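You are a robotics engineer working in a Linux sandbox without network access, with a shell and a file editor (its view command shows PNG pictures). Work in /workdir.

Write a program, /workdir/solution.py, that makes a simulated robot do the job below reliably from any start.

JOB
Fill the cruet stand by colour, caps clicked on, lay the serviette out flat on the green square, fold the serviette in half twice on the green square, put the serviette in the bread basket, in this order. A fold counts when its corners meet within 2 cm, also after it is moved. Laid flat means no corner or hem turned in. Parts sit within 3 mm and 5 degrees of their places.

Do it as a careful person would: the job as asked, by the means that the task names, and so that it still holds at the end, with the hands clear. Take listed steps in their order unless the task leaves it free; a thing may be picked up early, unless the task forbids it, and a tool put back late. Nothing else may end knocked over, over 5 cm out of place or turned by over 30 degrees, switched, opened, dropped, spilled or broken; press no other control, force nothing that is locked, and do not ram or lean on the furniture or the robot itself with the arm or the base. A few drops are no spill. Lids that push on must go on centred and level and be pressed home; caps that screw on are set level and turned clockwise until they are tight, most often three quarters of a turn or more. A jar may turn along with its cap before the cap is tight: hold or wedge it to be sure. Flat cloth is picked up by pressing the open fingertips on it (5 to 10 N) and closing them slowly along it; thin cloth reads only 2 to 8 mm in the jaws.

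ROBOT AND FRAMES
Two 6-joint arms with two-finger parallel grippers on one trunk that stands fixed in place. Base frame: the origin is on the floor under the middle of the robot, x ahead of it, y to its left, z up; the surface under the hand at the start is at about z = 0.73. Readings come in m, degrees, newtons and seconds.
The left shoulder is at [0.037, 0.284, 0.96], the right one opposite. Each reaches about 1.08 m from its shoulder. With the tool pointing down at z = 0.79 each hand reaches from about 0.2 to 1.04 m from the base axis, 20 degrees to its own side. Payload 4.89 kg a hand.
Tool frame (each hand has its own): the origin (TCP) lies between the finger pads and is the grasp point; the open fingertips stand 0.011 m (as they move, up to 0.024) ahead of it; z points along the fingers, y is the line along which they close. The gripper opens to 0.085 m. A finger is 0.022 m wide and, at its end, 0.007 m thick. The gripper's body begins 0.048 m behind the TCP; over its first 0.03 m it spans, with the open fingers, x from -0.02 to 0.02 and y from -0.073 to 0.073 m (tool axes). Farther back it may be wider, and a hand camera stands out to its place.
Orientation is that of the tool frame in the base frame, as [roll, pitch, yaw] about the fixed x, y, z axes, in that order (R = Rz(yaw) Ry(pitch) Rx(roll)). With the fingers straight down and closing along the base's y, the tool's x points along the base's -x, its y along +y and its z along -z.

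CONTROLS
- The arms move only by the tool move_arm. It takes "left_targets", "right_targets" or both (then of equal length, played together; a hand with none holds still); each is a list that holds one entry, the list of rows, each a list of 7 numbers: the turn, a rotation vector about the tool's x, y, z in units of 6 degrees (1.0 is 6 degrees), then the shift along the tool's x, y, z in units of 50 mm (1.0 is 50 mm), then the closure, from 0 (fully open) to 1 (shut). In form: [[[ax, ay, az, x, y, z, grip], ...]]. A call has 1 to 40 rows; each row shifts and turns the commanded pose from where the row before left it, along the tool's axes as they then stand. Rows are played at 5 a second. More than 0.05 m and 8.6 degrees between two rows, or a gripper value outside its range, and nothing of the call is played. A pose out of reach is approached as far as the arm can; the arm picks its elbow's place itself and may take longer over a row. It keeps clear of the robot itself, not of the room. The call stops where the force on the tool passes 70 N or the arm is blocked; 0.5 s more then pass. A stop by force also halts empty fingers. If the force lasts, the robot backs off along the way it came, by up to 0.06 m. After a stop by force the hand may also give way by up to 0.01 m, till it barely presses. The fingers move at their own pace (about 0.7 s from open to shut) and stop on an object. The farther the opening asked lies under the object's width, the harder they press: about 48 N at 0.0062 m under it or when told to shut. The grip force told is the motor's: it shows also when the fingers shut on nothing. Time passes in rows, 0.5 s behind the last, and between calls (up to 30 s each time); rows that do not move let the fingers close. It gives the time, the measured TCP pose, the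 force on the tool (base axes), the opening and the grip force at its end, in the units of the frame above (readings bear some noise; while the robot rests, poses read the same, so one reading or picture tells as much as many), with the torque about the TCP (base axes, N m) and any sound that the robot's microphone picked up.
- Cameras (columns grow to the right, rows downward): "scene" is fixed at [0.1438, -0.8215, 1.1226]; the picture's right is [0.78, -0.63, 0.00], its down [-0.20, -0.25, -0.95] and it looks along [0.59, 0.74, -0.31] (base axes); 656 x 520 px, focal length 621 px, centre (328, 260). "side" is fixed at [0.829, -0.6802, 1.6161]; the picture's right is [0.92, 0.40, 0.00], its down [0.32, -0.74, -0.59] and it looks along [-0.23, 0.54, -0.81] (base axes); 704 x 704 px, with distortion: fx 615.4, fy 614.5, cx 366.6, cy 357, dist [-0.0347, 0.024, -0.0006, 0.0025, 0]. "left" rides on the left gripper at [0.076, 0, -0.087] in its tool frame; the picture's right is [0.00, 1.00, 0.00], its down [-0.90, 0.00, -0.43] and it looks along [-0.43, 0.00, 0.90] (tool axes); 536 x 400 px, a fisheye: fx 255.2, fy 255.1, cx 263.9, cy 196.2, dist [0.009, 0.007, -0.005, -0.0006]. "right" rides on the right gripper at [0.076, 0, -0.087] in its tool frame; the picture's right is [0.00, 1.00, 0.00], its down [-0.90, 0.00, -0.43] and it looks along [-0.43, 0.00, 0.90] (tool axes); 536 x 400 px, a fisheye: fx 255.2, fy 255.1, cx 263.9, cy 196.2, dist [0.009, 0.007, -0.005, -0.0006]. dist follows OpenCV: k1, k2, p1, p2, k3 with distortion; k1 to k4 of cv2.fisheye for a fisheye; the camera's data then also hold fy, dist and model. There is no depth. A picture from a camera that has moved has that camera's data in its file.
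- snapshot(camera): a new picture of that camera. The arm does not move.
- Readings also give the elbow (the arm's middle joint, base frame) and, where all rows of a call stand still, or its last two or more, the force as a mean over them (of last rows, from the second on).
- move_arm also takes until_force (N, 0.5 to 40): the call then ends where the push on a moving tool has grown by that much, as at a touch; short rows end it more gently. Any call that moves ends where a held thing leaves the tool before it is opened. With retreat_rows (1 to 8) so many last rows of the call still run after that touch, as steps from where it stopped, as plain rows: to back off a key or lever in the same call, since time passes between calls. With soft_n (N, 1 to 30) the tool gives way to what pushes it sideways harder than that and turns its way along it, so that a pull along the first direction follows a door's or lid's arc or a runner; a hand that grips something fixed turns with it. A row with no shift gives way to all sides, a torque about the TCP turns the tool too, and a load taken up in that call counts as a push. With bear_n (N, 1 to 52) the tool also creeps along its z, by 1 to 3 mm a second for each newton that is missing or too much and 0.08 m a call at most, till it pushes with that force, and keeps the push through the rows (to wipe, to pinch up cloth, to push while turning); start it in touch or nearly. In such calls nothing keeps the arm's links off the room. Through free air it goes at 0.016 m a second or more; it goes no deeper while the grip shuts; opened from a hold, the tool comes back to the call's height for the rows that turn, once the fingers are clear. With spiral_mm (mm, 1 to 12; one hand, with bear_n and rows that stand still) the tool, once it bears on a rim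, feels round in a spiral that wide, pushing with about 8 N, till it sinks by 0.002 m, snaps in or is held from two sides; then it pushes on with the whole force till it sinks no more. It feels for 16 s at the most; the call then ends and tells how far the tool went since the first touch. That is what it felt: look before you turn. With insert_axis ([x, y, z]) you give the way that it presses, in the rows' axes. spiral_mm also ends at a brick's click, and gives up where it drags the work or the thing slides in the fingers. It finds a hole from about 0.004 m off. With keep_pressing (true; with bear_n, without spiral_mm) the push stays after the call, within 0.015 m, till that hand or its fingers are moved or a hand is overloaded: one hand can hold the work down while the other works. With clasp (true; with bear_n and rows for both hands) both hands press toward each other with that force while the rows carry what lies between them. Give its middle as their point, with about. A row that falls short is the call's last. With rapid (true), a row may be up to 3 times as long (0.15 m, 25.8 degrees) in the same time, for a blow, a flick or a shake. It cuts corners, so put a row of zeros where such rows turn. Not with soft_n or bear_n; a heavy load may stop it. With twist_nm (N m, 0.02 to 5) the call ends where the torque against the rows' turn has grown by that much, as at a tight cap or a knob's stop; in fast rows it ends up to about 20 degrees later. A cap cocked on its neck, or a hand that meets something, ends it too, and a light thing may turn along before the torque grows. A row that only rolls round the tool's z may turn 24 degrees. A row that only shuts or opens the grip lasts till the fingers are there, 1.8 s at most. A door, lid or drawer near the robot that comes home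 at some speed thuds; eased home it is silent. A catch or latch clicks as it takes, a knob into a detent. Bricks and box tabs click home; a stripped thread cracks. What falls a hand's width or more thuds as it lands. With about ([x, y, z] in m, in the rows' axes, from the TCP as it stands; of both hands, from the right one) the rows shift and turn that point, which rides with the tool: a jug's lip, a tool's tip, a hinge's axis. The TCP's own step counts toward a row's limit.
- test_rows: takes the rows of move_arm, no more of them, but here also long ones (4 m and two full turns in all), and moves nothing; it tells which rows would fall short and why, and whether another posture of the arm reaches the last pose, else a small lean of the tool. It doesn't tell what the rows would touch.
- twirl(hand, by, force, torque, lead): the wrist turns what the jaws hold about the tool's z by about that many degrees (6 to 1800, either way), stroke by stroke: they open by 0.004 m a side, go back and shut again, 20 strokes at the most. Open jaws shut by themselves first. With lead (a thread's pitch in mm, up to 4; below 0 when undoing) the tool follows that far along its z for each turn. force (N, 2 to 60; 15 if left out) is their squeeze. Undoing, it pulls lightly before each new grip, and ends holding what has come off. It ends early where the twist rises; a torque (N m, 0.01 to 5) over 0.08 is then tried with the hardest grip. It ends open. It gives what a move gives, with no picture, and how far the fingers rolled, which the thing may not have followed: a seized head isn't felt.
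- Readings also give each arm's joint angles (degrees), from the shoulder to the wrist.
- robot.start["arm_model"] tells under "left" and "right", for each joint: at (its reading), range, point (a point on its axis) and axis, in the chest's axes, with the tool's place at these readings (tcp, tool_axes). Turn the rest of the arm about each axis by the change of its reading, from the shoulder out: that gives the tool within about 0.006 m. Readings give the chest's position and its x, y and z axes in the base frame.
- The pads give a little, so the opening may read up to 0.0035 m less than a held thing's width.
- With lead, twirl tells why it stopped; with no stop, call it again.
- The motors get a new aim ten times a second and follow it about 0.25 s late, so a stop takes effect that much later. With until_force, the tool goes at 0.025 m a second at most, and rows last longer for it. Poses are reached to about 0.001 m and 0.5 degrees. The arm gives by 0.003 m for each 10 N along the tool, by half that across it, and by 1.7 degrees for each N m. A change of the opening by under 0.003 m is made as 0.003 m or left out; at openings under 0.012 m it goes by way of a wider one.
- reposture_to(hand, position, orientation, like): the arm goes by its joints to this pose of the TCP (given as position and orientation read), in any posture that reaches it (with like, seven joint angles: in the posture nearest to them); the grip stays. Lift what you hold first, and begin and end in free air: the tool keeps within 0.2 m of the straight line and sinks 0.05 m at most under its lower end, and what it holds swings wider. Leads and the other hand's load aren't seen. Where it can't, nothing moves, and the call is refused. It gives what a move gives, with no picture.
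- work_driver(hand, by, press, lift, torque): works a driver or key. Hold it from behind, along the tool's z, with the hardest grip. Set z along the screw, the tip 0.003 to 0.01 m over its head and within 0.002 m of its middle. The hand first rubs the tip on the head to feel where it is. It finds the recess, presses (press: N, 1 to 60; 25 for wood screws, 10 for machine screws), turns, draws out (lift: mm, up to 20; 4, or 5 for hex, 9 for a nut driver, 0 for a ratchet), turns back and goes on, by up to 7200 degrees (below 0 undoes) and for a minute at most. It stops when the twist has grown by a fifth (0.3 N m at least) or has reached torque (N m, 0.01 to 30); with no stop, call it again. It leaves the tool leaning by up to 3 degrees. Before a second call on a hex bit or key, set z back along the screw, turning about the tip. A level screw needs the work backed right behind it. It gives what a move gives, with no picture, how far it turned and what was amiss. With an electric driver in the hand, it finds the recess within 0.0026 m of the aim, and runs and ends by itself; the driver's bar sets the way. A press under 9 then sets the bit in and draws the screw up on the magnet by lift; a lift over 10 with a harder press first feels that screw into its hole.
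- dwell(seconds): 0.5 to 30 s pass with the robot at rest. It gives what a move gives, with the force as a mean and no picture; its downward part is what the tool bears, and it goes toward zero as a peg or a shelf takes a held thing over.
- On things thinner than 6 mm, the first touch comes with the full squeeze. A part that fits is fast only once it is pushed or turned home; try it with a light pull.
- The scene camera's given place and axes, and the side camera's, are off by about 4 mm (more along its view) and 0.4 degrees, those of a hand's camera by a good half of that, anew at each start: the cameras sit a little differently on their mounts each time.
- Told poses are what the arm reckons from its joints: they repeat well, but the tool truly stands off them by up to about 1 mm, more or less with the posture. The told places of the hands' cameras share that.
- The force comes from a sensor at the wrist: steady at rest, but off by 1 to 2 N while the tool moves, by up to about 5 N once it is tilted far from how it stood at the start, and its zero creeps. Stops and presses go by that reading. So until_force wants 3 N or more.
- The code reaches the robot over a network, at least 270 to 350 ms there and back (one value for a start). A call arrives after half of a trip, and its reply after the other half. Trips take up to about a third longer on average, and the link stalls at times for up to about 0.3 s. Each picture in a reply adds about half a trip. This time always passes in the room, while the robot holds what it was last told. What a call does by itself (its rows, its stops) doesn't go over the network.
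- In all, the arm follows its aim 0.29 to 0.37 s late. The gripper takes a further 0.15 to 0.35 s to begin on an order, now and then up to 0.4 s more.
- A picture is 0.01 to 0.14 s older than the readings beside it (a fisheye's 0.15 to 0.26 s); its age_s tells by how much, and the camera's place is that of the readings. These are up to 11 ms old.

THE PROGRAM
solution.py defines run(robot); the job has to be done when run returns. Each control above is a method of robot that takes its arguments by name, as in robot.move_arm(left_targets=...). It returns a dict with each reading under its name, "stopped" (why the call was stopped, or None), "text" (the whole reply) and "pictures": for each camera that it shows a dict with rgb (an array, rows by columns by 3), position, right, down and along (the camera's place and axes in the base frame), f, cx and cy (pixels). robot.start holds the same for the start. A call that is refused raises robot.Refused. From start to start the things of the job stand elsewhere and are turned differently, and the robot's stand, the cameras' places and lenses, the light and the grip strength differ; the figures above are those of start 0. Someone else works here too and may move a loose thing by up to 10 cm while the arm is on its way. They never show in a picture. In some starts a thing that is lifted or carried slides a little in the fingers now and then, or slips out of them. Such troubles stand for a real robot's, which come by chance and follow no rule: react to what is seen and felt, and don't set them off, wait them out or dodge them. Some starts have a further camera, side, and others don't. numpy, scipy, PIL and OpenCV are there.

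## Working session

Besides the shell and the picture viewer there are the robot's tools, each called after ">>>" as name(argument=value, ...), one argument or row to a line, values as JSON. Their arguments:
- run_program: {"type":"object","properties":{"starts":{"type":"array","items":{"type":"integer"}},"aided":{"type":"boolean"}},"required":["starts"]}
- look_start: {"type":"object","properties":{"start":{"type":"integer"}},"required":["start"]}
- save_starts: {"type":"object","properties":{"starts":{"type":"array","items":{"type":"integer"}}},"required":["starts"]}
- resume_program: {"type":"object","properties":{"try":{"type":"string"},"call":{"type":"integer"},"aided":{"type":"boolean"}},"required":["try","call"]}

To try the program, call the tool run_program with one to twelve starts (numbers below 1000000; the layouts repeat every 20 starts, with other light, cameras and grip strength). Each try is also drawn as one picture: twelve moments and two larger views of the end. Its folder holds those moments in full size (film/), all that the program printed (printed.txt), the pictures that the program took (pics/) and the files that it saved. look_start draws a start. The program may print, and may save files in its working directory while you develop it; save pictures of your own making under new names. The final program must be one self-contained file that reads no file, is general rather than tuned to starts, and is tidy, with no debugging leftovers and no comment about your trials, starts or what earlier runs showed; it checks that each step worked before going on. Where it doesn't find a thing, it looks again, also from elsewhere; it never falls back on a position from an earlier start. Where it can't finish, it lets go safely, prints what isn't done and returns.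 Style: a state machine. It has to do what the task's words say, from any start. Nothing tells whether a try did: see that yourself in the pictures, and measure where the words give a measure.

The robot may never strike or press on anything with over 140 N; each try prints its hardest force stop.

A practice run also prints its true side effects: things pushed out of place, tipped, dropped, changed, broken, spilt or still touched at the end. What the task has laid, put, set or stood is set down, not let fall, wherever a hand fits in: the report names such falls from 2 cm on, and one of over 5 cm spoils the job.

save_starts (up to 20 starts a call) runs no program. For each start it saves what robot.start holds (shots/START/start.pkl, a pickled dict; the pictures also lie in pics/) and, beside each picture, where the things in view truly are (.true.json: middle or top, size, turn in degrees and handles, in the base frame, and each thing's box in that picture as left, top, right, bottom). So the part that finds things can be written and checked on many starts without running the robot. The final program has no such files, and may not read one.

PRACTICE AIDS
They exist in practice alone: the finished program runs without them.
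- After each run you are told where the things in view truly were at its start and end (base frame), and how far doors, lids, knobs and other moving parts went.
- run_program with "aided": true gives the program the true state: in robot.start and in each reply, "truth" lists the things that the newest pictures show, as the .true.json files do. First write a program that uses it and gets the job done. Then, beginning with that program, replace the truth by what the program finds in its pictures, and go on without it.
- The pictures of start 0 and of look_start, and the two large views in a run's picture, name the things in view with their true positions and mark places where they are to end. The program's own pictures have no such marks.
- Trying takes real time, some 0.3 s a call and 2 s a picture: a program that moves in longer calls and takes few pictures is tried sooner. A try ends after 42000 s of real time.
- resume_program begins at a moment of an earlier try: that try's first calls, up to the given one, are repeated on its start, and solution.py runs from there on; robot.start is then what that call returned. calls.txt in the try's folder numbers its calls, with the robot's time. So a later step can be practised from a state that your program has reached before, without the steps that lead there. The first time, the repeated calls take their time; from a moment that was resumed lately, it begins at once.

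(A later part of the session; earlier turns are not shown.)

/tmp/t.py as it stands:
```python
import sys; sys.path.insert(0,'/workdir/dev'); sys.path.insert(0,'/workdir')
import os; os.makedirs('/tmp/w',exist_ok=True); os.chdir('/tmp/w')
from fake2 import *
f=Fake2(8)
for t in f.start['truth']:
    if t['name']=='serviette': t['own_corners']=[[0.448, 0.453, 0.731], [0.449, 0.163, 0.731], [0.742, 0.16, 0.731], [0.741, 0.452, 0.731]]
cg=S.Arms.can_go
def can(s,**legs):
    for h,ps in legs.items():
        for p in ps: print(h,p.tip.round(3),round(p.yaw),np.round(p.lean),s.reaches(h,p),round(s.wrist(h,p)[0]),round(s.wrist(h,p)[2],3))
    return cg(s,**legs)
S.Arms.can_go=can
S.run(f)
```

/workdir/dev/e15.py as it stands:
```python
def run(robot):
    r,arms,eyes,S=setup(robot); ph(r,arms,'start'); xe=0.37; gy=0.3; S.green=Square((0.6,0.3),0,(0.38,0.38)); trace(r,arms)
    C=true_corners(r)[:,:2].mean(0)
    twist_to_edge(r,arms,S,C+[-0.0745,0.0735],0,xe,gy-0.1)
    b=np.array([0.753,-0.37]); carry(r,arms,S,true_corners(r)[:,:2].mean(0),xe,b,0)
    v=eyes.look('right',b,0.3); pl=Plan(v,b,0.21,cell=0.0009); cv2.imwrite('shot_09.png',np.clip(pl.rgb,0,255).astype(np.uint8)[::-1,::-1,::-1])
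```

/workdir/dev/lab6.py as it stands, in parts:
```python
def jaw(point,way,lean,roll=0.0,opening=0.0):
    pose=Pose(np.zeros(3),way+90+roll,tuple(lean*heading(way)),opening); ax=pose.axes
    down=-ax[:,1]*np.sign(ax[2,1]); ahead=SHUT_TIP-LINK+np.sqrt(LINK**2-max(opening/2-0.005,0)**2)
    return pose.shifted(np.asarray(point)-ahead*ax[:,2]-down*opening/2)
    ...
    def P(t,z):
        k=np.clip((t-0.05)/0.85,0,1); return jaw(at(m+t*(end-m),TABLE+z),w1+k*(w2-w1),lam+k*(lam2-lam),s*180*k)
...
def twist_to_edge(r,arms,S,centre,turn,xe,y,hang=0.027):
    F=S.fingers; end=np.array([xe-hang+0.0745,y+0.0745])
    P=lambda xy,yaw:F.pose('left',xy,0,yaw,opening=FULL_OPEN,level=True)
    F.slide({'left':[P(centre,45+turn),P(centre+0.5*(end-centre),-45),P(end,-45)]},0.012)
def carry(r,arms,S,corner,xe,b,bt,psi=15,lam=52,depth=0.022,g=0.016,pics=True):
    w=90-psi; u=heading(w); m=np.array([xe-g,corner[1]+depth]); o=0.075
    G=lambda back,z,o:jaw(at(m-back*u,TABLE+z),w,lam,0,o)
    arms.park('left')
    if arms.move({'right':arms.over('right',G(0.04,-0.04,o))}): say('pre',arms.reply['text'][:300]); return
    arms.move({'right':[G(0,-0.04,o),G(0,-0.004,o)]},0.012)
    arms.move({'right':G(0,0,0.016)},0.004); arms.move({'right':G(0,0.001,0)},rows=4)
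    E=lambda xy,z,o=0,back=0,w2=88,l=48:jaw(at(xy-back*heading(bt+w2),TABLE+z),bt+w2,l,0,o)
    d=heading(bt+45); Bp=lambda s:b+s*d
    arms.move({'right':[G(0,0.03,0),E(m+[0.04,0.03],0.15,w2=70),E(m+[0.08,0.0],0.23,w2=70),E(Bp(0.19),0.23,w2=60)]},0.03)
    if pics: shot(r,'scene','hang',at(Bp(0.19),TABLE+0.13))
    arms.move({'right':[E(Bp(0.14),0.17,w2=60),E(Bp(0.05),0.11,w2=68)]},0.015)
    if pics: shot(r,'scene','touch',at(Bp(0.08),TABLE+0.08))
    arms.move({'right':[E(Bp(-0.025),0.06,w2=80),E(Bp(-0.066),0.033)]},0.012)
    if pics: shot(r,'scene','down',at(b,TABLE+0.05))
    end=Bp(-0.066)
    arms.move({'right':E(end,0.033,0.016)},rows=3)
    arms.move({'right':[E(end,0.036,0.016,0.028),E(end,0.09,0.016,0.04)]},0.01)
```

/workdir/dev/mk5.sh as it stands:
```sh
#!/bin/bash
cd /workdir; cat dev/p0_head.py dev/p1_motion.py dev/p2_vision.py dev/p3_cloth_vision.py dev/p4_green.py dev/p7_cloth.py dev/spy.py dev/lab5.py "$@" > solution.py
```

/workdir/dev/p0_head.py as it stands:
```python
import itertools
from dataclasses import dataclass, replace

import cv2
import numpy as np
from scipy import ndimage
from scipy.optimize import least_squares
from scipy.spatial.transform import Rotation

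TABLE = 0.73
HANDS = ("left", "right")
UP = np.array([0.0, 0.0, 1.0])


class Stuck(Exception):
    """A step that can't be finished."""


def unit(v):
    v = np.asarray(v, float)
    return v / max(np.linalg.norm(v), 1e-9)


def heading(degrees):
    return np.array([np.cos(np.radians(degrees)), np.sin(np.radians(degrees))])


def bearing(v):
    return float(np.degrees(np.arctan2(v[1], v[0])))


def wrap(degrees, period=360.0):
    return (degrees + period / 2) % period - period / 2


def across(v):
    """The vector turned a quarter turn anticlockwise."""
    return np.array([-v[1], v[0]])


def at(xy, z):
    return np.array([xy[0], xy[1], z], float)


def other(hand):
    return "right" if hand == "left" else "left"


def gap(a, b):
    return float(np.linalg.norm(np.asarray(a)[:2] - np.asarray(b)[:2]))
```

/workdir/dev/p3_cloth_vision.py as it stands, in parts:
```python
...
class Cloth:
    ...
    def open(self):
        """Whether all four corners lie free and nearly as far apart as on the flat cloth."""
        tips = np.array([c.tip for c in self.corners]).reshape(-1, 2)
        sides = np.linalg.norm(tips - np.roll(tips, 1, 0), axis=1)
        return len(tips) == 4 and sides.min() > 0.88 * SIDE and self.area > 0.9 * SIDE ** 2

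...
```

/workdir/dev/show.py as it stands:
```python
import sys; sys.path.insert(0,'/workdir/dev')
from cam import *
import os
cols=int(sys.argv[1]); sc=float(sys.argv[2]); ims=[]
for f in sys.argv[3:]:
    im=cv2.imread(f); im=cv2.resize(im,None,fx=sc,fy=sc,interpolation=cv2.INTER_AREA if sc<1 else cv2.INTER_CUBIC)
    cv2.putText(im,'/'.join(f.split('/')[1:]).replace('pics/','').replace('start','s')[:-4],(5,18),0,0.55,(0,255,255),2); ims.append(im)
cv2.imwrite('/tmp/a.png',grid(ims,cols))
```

```bash
cd /workdir; python3 - <<'EOF'
s=open('dev/lab6.py').read()
s=s.replace("G=lambda back,z,o:jaw(at(m-back*u,TABLE+z),w,lam,0,o)\n    arms.park","G=lambda back,z,o:jaw(at(m-back*u,TABLE+z),w,lam,-180,o)\n    arms.park")
s=s.replace("w2=88,l=48:jaw(at(xy-back*heading(bt+w2),TABLE+z),bt+w2,l,0,o)","w2=100,l=48:jaw(at(xy-back*heading(bt+w2),TABLE+z),bt+w2,l,-180,o)")
s=s.replace("d=heading(bt+45); Bp","d=heading(bt+60); Bp").replace("E(Bp(0.19),0.23,w2=60)","E(Bp(0.19),0.23,w2=70)").replace("E(Bp(0.14),0.17,w2=60),E(Bp(0.05),0.11,w2=68)","E(Bp(0.14),0.17,w2=70),E(Bp(0.05),0.11,w2=85)").replace("0.06,w2=80)","0.06,w2=97)")
s=s.replace("P(centre+0.5*(end-centre),-45),P(end,-45)","P(centre+0.5*(end-centre),-53),P(end,-53)").replace("end=np.array([xe-hang+0.0745,y+0.0745])","end=np.array([xe-hang+0.083,y+0.0745])")
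open('dev/lab6.py','w').write(s)
EOF
dev/mk5.sh dev/lab6.py dev/e15.py; python3 /tmp/t.py 2>&1 | tail -2 | cut -c1-200
```

```text
   [[448,453,1],[449,163,1],[742,160,1],[741,452,1]] top 0.783 415.1 0.016
   [[448,453,1],[449,163,1],[742,160,1],[741,452,1]] top 0.783 415.1 0.085
```

>>> resume_program(
  try="026_start28",
  call=88,
  aided=true,
)

```text
start 28: the program ran to its end; ended at 266 s after 20 calls; force stops 0; side effects: none; picture: runs/029_start28/film.png
truly, at the start (base frame, m): cruet stand middle [0.601, -0.344, 0.742], turned -89.0 degrees; oil cruet middle [0.52, -0.473, 0.78], turned -5.0 degrees; vinegar cruet middle [0.448, -0.131, 0.78], turned -106.0 degrees; salt cruet middle [0.507, -0.303, 0.757], turned -130.0 degrees; pepper cruet middle [0.511, -0.383, 0.757], turned -70.0 degrees; oil cap middle [0.446, -0.274, 0.739], turned -153.0 degrees; vinegar cap middle [0.456, -0.394, 0.739], turned 27.0 degrees; salt cap middle [0.45, -0.468, 0.739], turned 65.0 degrees; pepper cap middle [0.462, -0.213, 0.739], turned 8.0 degrees; serviette middle [0.583, -0.019, 0.747], its own corners [[0.57, 0.045, 0.731], [0.509, -0.019, 0.731], [0.59, -0.156, 0.731], [0.668, 0.002, 0.731]], 30% lying open; green square top [0.6, 0.3, 0.73], turned -90.0 degrees; basket top [0.753, -0.37, 0.734], turned -90.0 degrees; bread basket middle [0.753, -0.37, 0.75], turned -90.0 degrees; teal t-shirt middle [0.982, 0.022, 0.752], its own corners (two of the hem, then the upper outer ends) [[1.024, 0.002, 0.731], [0.989, 0.036, 0.752], [1.066, -0.045, 0.733], [1.014, 0.096, 0.731]], the middle of its top edge [0.882, -0.056, 0.734], 24% lying open
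truly, at the end (base frame, m): cruet stand middle [0.601, -0.344, 0.742], turned -89.0 degrees; oil cruet middle [0.52, -0.473, 0.78], turned -5.0 degrees; vinegar cruet middle [0.448, -0.131, 0.78], turned -106.0 degrees; salt cruet middle [0.507, -0.303, 0.757], turned -130.0 degrees; pepper cruet middle [0.511, -0.383, 0.757], turned -70.0 degrees; oil cap middle [0.446, -0.274, 0.739], turned -153.0 degrees; vinegar cap middle [0.456, -0.394, 0.739], turned 27.0 degrees; salt cap middle [0.45, -0.468, 0.739], turned 65.0 degrees; pepper cap middle [0.462, -0.213, 0.739], turned 8.0 degrees; serviette middle [0.768, -0.388, 0.738], its own corners [[0.721, -0.471, 0.736], [0.714, -0.46, 0.736], [0.716, -0.47, 0.736], [0.713, -0.466, 0.735]], 24% lying open; green square top [0.6, 0.3, 0.73], turned -90.0 degrees; basket top [0.753, -0.376, 0.734], turned -89.0 degrees; bread basket middle [0.753, -0.376, 0.75], turned -89.0 degrees; folded t-shirt middle [1.01, -0.375, 0.761], turned 91.0 degrees; folded t-shirt middle [1.0, -0.379, 0.74], turned 89.0 degrees
start [[657,246,2],[652,245,14],[656,243,15],[653,242,1]] top 0.749 [0.0853, 0.0403]
   [[657,246,2],[652,245,14],[656,243,15],[653,242,1]] top 0.749 14.4 0.0403
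   [[657,246,2],[648,246,14],[655,243,15],[653,242,1]] top 0.751 15.0 0.0403
   [[657,246,1],[648,245,13],[655,242,14],[653,242,1]] top 0.752 15.0 0.0403
   [[350,209,0],[350,218,10],[346,211,11],[350,213,-9]] top 0.752 20.5 0.0403
   [[349,208,-3],[348,217,3],[344,210,2],[350,213,-12]] top 0.751 15.7 0.0403
   [[349,208,-3],[348,217,3],[344,210,2],[350,213,-12]] top 0.751 15.7 0.0403
   [[349,208,-3],[348,217,3],[344,210,2],[350,213,-12]] top 0.751 15.7 0.0756
   [[351,212,16],[350,217,16],[346,210,20],[347,215,13]] top 0.751 9.0 0.0756
   [[352,213,20],[351,219,18],[348,209,24],[348,217,16]] top 0.754 12.0 0.0155
   [[352,212,22],[350,219,18],[347,210,26],[348,217,19]] top 0.756 12.4 0.0036
   [[843,-227,250],[842,-221,246],[838,-229,255],[840,-223,247]] top 0.985 12.7 0.0032
   [[779,-349,129],[776,-343,125],[775,-351,133],[775,-345,126]] top 0.863 11.4 0.0032
   [[726,-448,52],[721,-443,48],[721,-452,56],[721,-446,49]] top 0.786 12.0 0.0032
   [[727,-443,55],[722,-436,53],[722,-445,60],[721,-442,49]] top 0.79 11.4 0.0164
   [[721,-471,6],[714,-460,6],[716,-470,6],[713,-466,5]] top 0.757 13.0 0.0164
   [[721,-471,6],[714,-460,6],[716,-470,6],[713,-466,5]] top 0.757 13.0 0.0848
```

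```bash
cd /workdir; python3 dev/show.py 4 0.8 runs/029_start28/shot_0*.png; cut -c1-320 runs/029_start28/log.txt | grep '^#' | tail -11
```

```text
#10 t167 c242.5 mv   R[0.3496, 0.2165, 0.7491] F[0.7, 0.4, 6.4] w0.0036
#11 t242 c249.7 mv   R[0.8422, -0.2226, 0.9768] F[0.4, -0.7, -1.0] w0.0032
#12 t247 c249.7 snapshot {'camera': 'scene'} 
#13 t299 c253.8 mv   R[0.7772, -0.3443, 0.8559] F[0.9, -0.4, -1.0] w0.0032
#14 t304 c253.8 snapshot {'camera': 'scene'} 
#15 t361 c257.8 mv   R[0.7224, -0.4443, 0.7787] F[0.8, -0.6, -0.7] w0.0032
#16 t367 c257.8 snapshot {'camera': 'scene'} 
#17 t392 c259.8 mv   R[0.7227, -0.4398, 0.785] F[0.3, -0.8, -1.3] w0.0164
#18 t415 c262.5 mv   R[0.7288, -0.4788, 0.842] F[0.5, -0.3, -1.0] w0.0164
#19 t422 c265.7 mv   R[0.8175, -0.3695, 0.935] F[-0.8, -0.3, 0.4] w0.0848
#20 t424 c265.7 snapshot {'camera': 'right'} 
```

View /tmp/a.png

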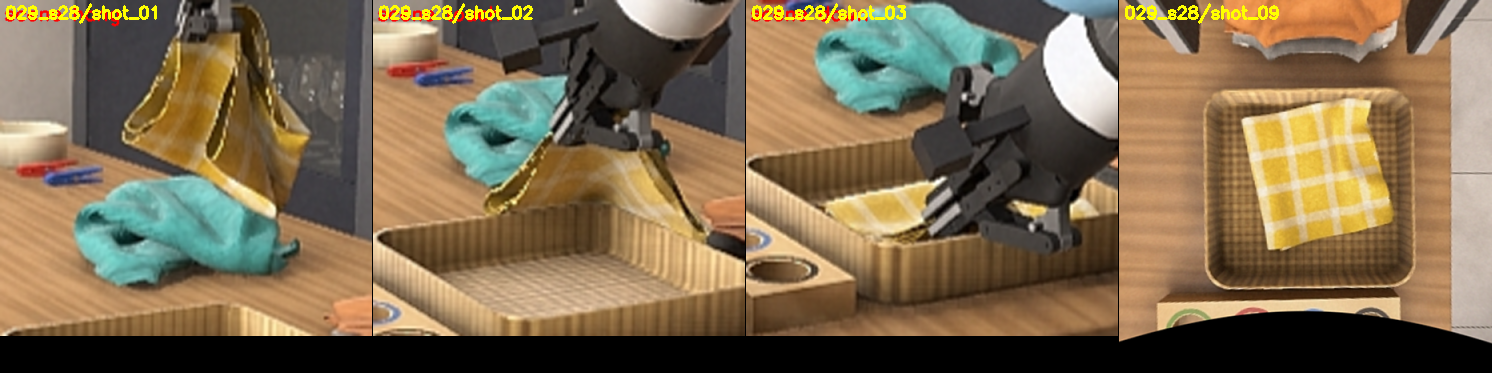

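```bash
cd /workdir; cp dev/p7_cloth.py dev/p7_old.py; cat dev/lab4.py dev/e10.py dev/mk.sh; ls runs/017_start28 runs/003_start0; for d in runs/017_start*; do echo $d; grep -v '^#' $d/log.txt | cut -c1-150 | grep -i -E "^(step|[0-9]+ |state)" | head -0; done; head -30 runs/017_start28/printed.txt | cut -c1-220
```

```text
def draw(cloth,tag,truth=None):
    draw.k=getattr(draw,'k',0)+1; pl=cloth.plan
    im=np.clip(pl.rgb,0,255).astype(np.uint8)[:,:,::-1].copy(); px=lambda q:tuple(map(int,((np.asarray(q)[:2]-pl.origin)/pl.cell)[::-1].round()))
    if truth:
        for i,q in enumerate(truth['own_corners']): cv2.circle(im,px(q),3,(255,0,0),-1); cv2.putText(im,str(i),px(np.array(q[:2])+0.004),0,0.6,(255,0,0),2)
    for w in getattr(cloth,'wedges',[]):
        ok=any(w is c for c in cloth.corners)
        if ok: cv2.circle(im,px(w.tip),9,(0,0,0),2)
        elif w.match>0.55: cv2.circle(im,px(w.tip),9,(0,0,255),2)
    c=px(cloth.centre if cloth.found else pl.xy[320,320]); x0,y0=np.clip(np.array(c)-220,0,im.shape[0]-440); im=im[y0:y0+440,x0:x0+440].copy()
    cv2.putText(im,tag+(f" {truth['lies_open']}" if truth else ''),(5,428),0,1.3,(0,0,255),4); cv2.imwrite(f'look_{draw.k:02d}.png',im)
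TAG=['heap']
def traced(cls,*names):
    for name in names:
        def wrap_(f,name=name):
            def g(s,*a,**k):
                log('DO',name); TAG[0]={'fold_once':'half','fold_twice':'quarter','put_into_basket':'basket'}.get(name,name[:6]); return f(s,*a,**k)
            return g
        setattr(cls,name,wrap_(getattr(cls,name)))
traced(Serviette,'square_up','tease','lift_and_lay','set_down','fold_once','fold_twice','put_into_basket','peel','shake_out')
_look=Serviette.look
def look_(s,*a,**k):
    cl=_look(s,*a,**k); t=s.arms.robot.truth.get('serviette'); draw(cl,TAG[0],t); b=cl.box(); o=b.outside(cl.outline)
    log('LOOK',draw.k,TAG[0],'A%.4f'%cl.area,len(cl.corners),len(list(cl.hems())),'open',cl.open,'flat',cl.flat(0.008),'f2',cl.folded(2),'f4',cl.folded(4),'box',b.size.round(3),round(o.min(),3),round(o.max(),3),'pic',s.arms.robot.n)
    if t:
        C=np.array(t['own_corners']); log('TRUE',t['lies_open'],t['top_z'],t['own_corners'],'sides',[round(gap(C[i],C[i-1]),3) for i in range(4)],'diags',round(gap(C[0],C[2]),3),round(gap(C[1],C[3]),3))
    return cl
Serviette.look=look_
_pinch=Fingers.pinch
def pinch_(s,hand,*a,**k):
    try: _pinch(s,hand,*a,**k)
    finally: log('P',hand,s.arms.width(hand),corners(s.arms.robot))
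Fingers.pinch=pinch_
def corners(r): return str((np.array(r.truth['serviette']['own_corners'])*1e3).round().astype(int).tolist()).replace(' ','') if 'serviette' in r.truth else ''
def run(robot):
    r=Spy(robot); job=Job(r); S=job.serviette; rng=np.random.default_rng(int(robot.start['pictures']['left']['rgb'].sum()))
    def share():
        f=Serviette.drift_share(S) if rng.random()<0.6 else 0.0; log('DRIFT',round(S.skew,4),round(f,2)); return f
    S.drift_share=share
    state=job.survey(); log('GREEN',S.green.centre,S.green.turn,S.green.size,S.table_edge,job.eyes.mount['left'].round(4)); redo=1
    while state and time.time()-r.t0<5200:
        if state==job.put_in_basket and redo and time.time()-r.t0<2600: redo=0; job.layers=0; state=job.spread
        state=state()
    print(''.join(s[0] if s!='shake out' else 'H' for s in S.steps),'done' if state is None else job.layers,round(time.time()-r.t0))
#!/bin/bash
cd /workdir; cat dev/p0_head.py dev/p1_motion.py dev/p2_vision.py dev/p3_cloth_vision.py dev/p4_green.py dev/p7_cloth.py dev/p8_job.py dev/spy.py dev/lab4.py "$@" > solution.py
runs/003_start0:
calls.txt
film.png
printed.txt
solution.py

runs/017_start28:
calls.txt
film.png
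log.txt
look_01.png
look_02.png
look_03.png
look_04.png
look_05.png
look_06.png
look_07.png
look_08.png
look_09.png
look_10.png
look_11.png
look_12.png
look_13.png
look_14.png
look_15.png
look_16.png
look_17.png
look_18.png
look_19.png
printed.txt
solution.py
runs/017_start197
runs/017_start24
runs/017_start25
runs/017_start26
runs/017_start27
runs/017_start28
runs/017_start29
runs/017_start39
runs/017_start40
runs/017_start41
runs/017_start42
runs/017_start83
tlffHtttttttltlplpl 0 5485
```

```bash
cd /workdir; cat dev/looks.py; for d in runs/017_start*; do echo $d $(cat $d/printed.txt | tail -1 | cut -c1-100); done; python3 dev/looks.py 017 0.42 9 40 24 2>&1 | tail -3
```

```text
import sys; sys.path.insert(0,'/workdir/dev')
from cam import *
run=sys.argv[1]; sc=float(sys.argv[2]); cols=int(sys.argv[3]); ss=sys.argv[4:]; rows=[]
for s in ss:
    ims=[cv2.resize(cv2.imread(f),None,fx=sc,fy=sc,interpolation=cv2.INTER_AREA) for f in sorted(glob.glob(f'runs/{run}_start{s}/look_*.png'))]
    for k,im in enumerate(ims): cv2.putText(im,s if k==0 else str(k+1),(2,16),0,0.6 if k==0 else 0.4,(255,255,0),2 if k==0 else 1)
    if ims: rows.append(grid(ims,cols))
cv2.imwrite('/tmp/a.png',np.vstack(rows))
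runs/017_start197 tttttttlplsfffHttttttttH 0 5262
runs/017_start24 ttttttttHttttttttHtttlltlss 0 5228
runs/017_start25 tltltllssslslfffH 0 5347
runs/017_start26 tlllllllllllplsf 1 5271
runs/017_start27 tltlffHllplpltl 0 5300
runs/017_start28 tlffHtttttttltlplpl 0 5485
runs/017_start29 tlltttttttlsfHttttll 0 5216
runs/017_start39 ttlplllssfHtttttlltttl 0 5336
runs/017_start40 ttlttttttttHttttttttHtlttttttt 0 5307
runs/017_start41 tttllptsfHttttttttHllttl 0 5518
runs/017_start42 tllfHttlttttttttHttttttl 0 5500
runs/017_start83 tlplsffHttttttttHttttlp 0 5281
```

```bash
cd /workdir; ls; ls dev; wc -l dev/p*.py dev/lab*.py; cat dev/p0_head.py dev/p1_motion.py
```

```text
__pycache__
dev
log.txt
pics
runs
shots
solution.py
start0
base.py
cam.py
chk.sh
data.py
e1.py
e10.py
e11.py
e12.py
e13.py
e14.py
e15.py
e2.py
e3.py
e4.py
e5.py
e6.py
e7.py
e8.py
e9.py
fake.py
fake2.py
lab.py
lab2.py
lab3.py
lab4.py
lab5.py
lab6.py
looks.py
mk.sh
mk5.sh
old2_p3.py
old2_p7.py
old_p7.py
p0_head.py
p1_motion.py
p2_vision.py
p3_cloth_vision.py
p4_green.py
p7_cloth.py
p7_old.py
p8_job.py
replay.py
show.py
signed.py
spy.py
sumry.py
t_corner.py
t_fold.py
v9.py
variants.py
    52 dev/p0_head.py
   187 dev/p1_motion.py
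   129 dev/p2_vision.py
   170 dev/p3_cloth_vision.py
    78 dev/p4_green.py
   463 dev/p7_cloth.py
   463 dev/p7_old.py
    61 dev/p8_job.py
    93 dev/lab.py
    39 dev/lab2.py
    20 dev/lab3.py
    34 dev/lab4.py
    90 dev/lab5.py
    65 dev/lab6.py
  1944 total
import itertools
from dataclasses import dataclass, replace

import cv2
import numpy as np
from scipy import ndimage
from scipy.optimize import least_squares
from scipy.spatial.transform import Rotation

TABLE = 0.73
HANDS = ("left", "right")
UP = np.array([0.0, 0.0, 1.0])


class Stuck(Exception):
    """A step that can't be finished."""


def unit(v):
    v = np.asarray(v, float)
    return v / max(np.linalg.norm(v), 1e-9)


def heading(degrees):
    return np.array([np.cos(np.radians(degrees)), np.sin(np.radians(degrees))])


def bearing(v):
    return float(np.degrees(np.arctan2(v[1], v[0])))


def wrap(degrees, period=360.0):
    return (degrees + period / 2) % period - period / 2


def across(v):
    """The vector turned a quarter turn anticlockwise."""
    return np.array([-v[1], v[0]])


def at(xy, z):
    return np.array([xy[0], xy[1], z], float)


def other(hand):
    return "right" if hand == "left" else "left"


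def gap(a, b):
    return float(np.linalg.norm(np.asarray(a)[:2] - np.asarray(b)[:2]))


# ---------------------------------------------------------------- arms

FULL_OPEN = 0.085
SHUT_TIP = 0.024            # the shut fingertips stand this far ahead of the TCP
LINK = 0.057                # the fingers swing on links this long
ARM_REACH = 0.805           # shoulder to first wrist joint, elbow a little bent
TRAVEL = TABLE + 0.15       # fingertips at this height pass over everything on the table
OUT_OF_REACH = "out of reach"
GIVE = 0.00045              # m that the aim lies beyond the tool for each N of push


@dataclass(frozen=True)
class Pose:
    """A hand's pose: fingers down, turned by yaw, then pointing lean degrees towards x and y."""
    p: np.ndarray
    yaw: float = 0.0
    lean: tuple = (0.0, 0.0)
    opening: float = FULL_OPEN

    @property
    def axes(self):
        tilt = Rotation.from_rotvec([self.lean[1], -self.lean[0], 0], degrees=True)
        return (tilt * Rotation.from_euler("yz", [180, self.yaw], degrees=True)).as_matrix()

    @property
    def tip(self):
        """The point midway between the fingertips, at the height of their lowest edge."""
        axes, half = self.axes, self.opening / 2
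        ahead = SHUT_TIP - LINK + np.sqrt(LINK ** 2 - (half - 0.005) ** 2)
        return self.p + ahead * axes[:, 2] - (0.011 * abs(axes[2, 0]) + (half + 0.007) * abs(axes[2, 1])) * UP

    def tip_at(self, point):
        return replace(self, p=self.p + point - self.tip)

    def shifted(self, by):
        return replace(self, p=self.p + by)

    def raised(self, by):
        return self.shifted(by * UP)

    def to(self, xy, z):
        return replace(self, p=at(xy, z))

    def opened(self, opening):
        return replace(self, opening=opening)

    def spread(self, opening):
        """Another opening, with the fingertips kept at their height."""
        return self.opened(opening).tip_at(self.tip)

    def blend(self, other, s):
        mix = lambda a, b: np.asarray(a) * (1 - s) + np.asarray(b) * s
        return Pose(mix(self.p, other.p), float(mix(self.yaw, other.yaw)),
                    tuple(mix(self.lean, other.lean)), float(mix(self.opening, other.opening)))


class Arms:
    """Keeps the commanded poses and turns waypoints into rows."""

    def __init__(self, robot):
        self.robot = robot
        self.reply = robot.start
        chest = np.array(robot.start["chest position"])
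        self.base = {h: chest + robot.start["arm_model"][h]["point"][0] for h in HANDS}
        self.aim = {}
        for h in HANDS:
            holding = robot.start[h + "_grip_force"] > 5
            self.aim[h] = Pose(np.zeros(3), opening=0.0 if holding else min(self.width(h), FULL_OPEN))
            self.aim[h] = self.measured(h)

    def width(self, hand):
        return self.reply[hand + "_grip_width"]

    def force(self, hand):
        return np.array(self.reply[hand + "_ft_force"])

    def measured(self, hand):
        axes = Rotation.from_euler("xyz", self.reply[hand + "_orientation"], degrees=True).as_matrix()
        lean = unit(axes[:2, 2]) * np.degrees(np.arccos(np.clip(-axes[2, 2], -1, 1)))
        upright = Rotation.from_rotvec([-lean[1], lean[0], 0], degrees=True).as_matrix() @ axes
        aim = self.aim[hand]
        yaw = aim.yaw + wrap(bearing(-upright[:2, 0]) - aim.yaw)
        return Pose(np.array(self.reply[hand + "_position"]), yaw, tuple(lean), aim.opening)

    def wrist(self, hand, pose):
        """The arm's bearing, its first wrist joint and that joint's distance from the shoulder."""
        z = pose.axes[:, 2]
        centre = pose.p - 0.242 * z - self.base[hand]
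        side = 1 if hand == "left" else -1
        turn = bearing(centre) + side * np.degrees(np.arcsin(min(0.134 / np.hypot(*centre[:2]), 1)))
        out = at(heading(turn), 0)
        radial = out @ centre * out + centre[2] * UP - 0.1 * unit(-z[2] * out + z @ out * UP)
        return turn, self.base[hand] + radial, float(np.linalg.norm(radial))

    def reaches(self, hand, pose):
        turn, _, stretch = self.wrist(hand, pose)
        return 0.2 < stretch < ARM_REACH and abs(pose.yaw - turn) < 160

    def within_reach(self, hand, pose, way=None):
        """The pose with the least added lean (along way, else away from the base) that the arm reaches."""
        way = unit((pose.p - self.base[hand])[:2] if way is None else way)
        for extra in range(0, 46, 2):
            leaning = replace(pose, lean=tuple(np.array(pose.lean) + extra * way)).tip_at(pose.tip)
            if self.wrist(hand, leaning)[2] < ARM_REACH:
                break
        return leaning

    def paths(self, legs, step, turn, rows=1):
        """For each hand the poses, row by row, that lead through its waypoints in step with the other's."""
        legs = {h: list(v) if isinstance(v, (list, tuple)) else [v] for h, v in legs.items()}
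        paths = {h: [self.aim[h]] for h in legs}
        for i in range(max(map(len, legs.values()))):
            ends = {h: (paths[h][-1], v[min(i, len(v) - 1)]) for h, v in legs.items()}
            count = max(max(rows, np.linalg.norm(b.p - a.p) / step, np.hypot(b.yaw - a.yaw, gap(b.lean, a.lean)) / turn)
                        for a, b in ends.values())
            count = int(np.ceil(count - 1e-6))
            for h, (a, b) in ends.items():
                paths[h] += [a.blend(b, (k + 1) / count) for k in range(count)]
        return paths

    def targets(self, paths):
        return {h + "_targets": [[self.row(a, b) for a, b in zip(path, path[1:])]] for h, path in paths.items()}

    def can_go(self, **legs):
        """Whether the arms get through these waypoints without meeting their limits or the robot."""
        if not all(self.reaches(h, pose) for h, poses in legs.items() for pose in poses):
            return False
        paths = {h: path[:41] for h, path in self.paths(legs, 0.15, 40).items()}
        return "fall short" not in self.robot.test_rows(**self.targets(paths))["text"]

    def move(self, legs, step=0.045, rows=1, **options):
        """Moves each hand in legs through its pose or list of poses; returns why it stopped, or None."""
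        paths = self.paths(legs, step, 8.0, rows)
        while True:
            pieces = {h: path[:41] for h, path in paths.items()}
            self.reply = self.robot.move_arm(**self.targets(pieces), **options)
            for h, path in pieces.items():
                self.settle(h, path, options)
            rest = {h: path[41:] for h, path in paths.items()}
            if self.reply["stopped"] or not any(rest.values()):
                return self.reply["stopped"] or (OUT_OF_REACH if OUT_OF_REACH in self.reply["text"] else None)
            paths = self.paths(rest, 0.049, 8.5)

    @staticmethod
    def row(a, b):
        turn = Rotation.from_matrix(a.axes.T @ b.axes).as_rotvec(degrees=True) / 6
        shift = a.axes.T @ (b.p - a.p) / 0.05
        return [*map(float, turn), *map(float, shift), float(np.clip(1 - b.opening / FULL_OPEN, 0, 1))]

    def settle(self, hand, path, options):
        """Works out where the commanded pose lies after a call."""
        aim = self.aim[hand] = path[-1]
        now = self.measured(hand)
        if self.reply["stopped"]:
            nearest = min(reversed(path), key=lambda pose: np.linalg.norm(pose.p - now.p))
            self.aim[hand] = now.opened(nearest.opening)
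        elif f"{hand} hand {OUT_OF_REACH}" in self.reply["text"]:
            self.aim[hand] = now
        elif "bear_n" in options:
            z = aim.axes[:, 2]
            self.aim[hand] = aim.shifted(((now.p - aim.p) @ z - GIVE * (self.force(hand) @ z)) * z)
        elif np.linalg.norm(self.force(hand)) < 3:
            askew = np.hypot(now.yaw - aim.yaw, gap(now.lean, aim.lean)) > 0.5
            self.aim[hand] = now if askew else replace(aim, p=now.p)

    def heard(self):
        return str(self.reply.get("heard") or "")

    def rise(self, hands, by, step=0.03):
        return self.move({h: self.aim[h].raised(by) for h in hands}, step)

    def over(self, hand, pose):
        """The waypoints that lead up, across above everything on the table, and down to the pose."""
        aim = self.aim[hand]
        lifted = lambda q: q.raised(max(TRAVEL - q.tip[2], 0))
        return [lifted(aim), self.within_reach(hand, lifted(pose)), pose]

    def parked(self, hand):
        side = 1 if hand == "left" else -1
        return Pose(at(self.base[hand][:2] + [0.42, 0.12 + 0.08 * side], TABLE + 0.33), -45.0 * side, opening=0.04)

    def park(self, hand):
        if np.linalg.norm(self.aim[hand].p - self.parked(hand).p) > 0.02:
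            self.move({hand: self.over(hand, self.parked(hand))})
```

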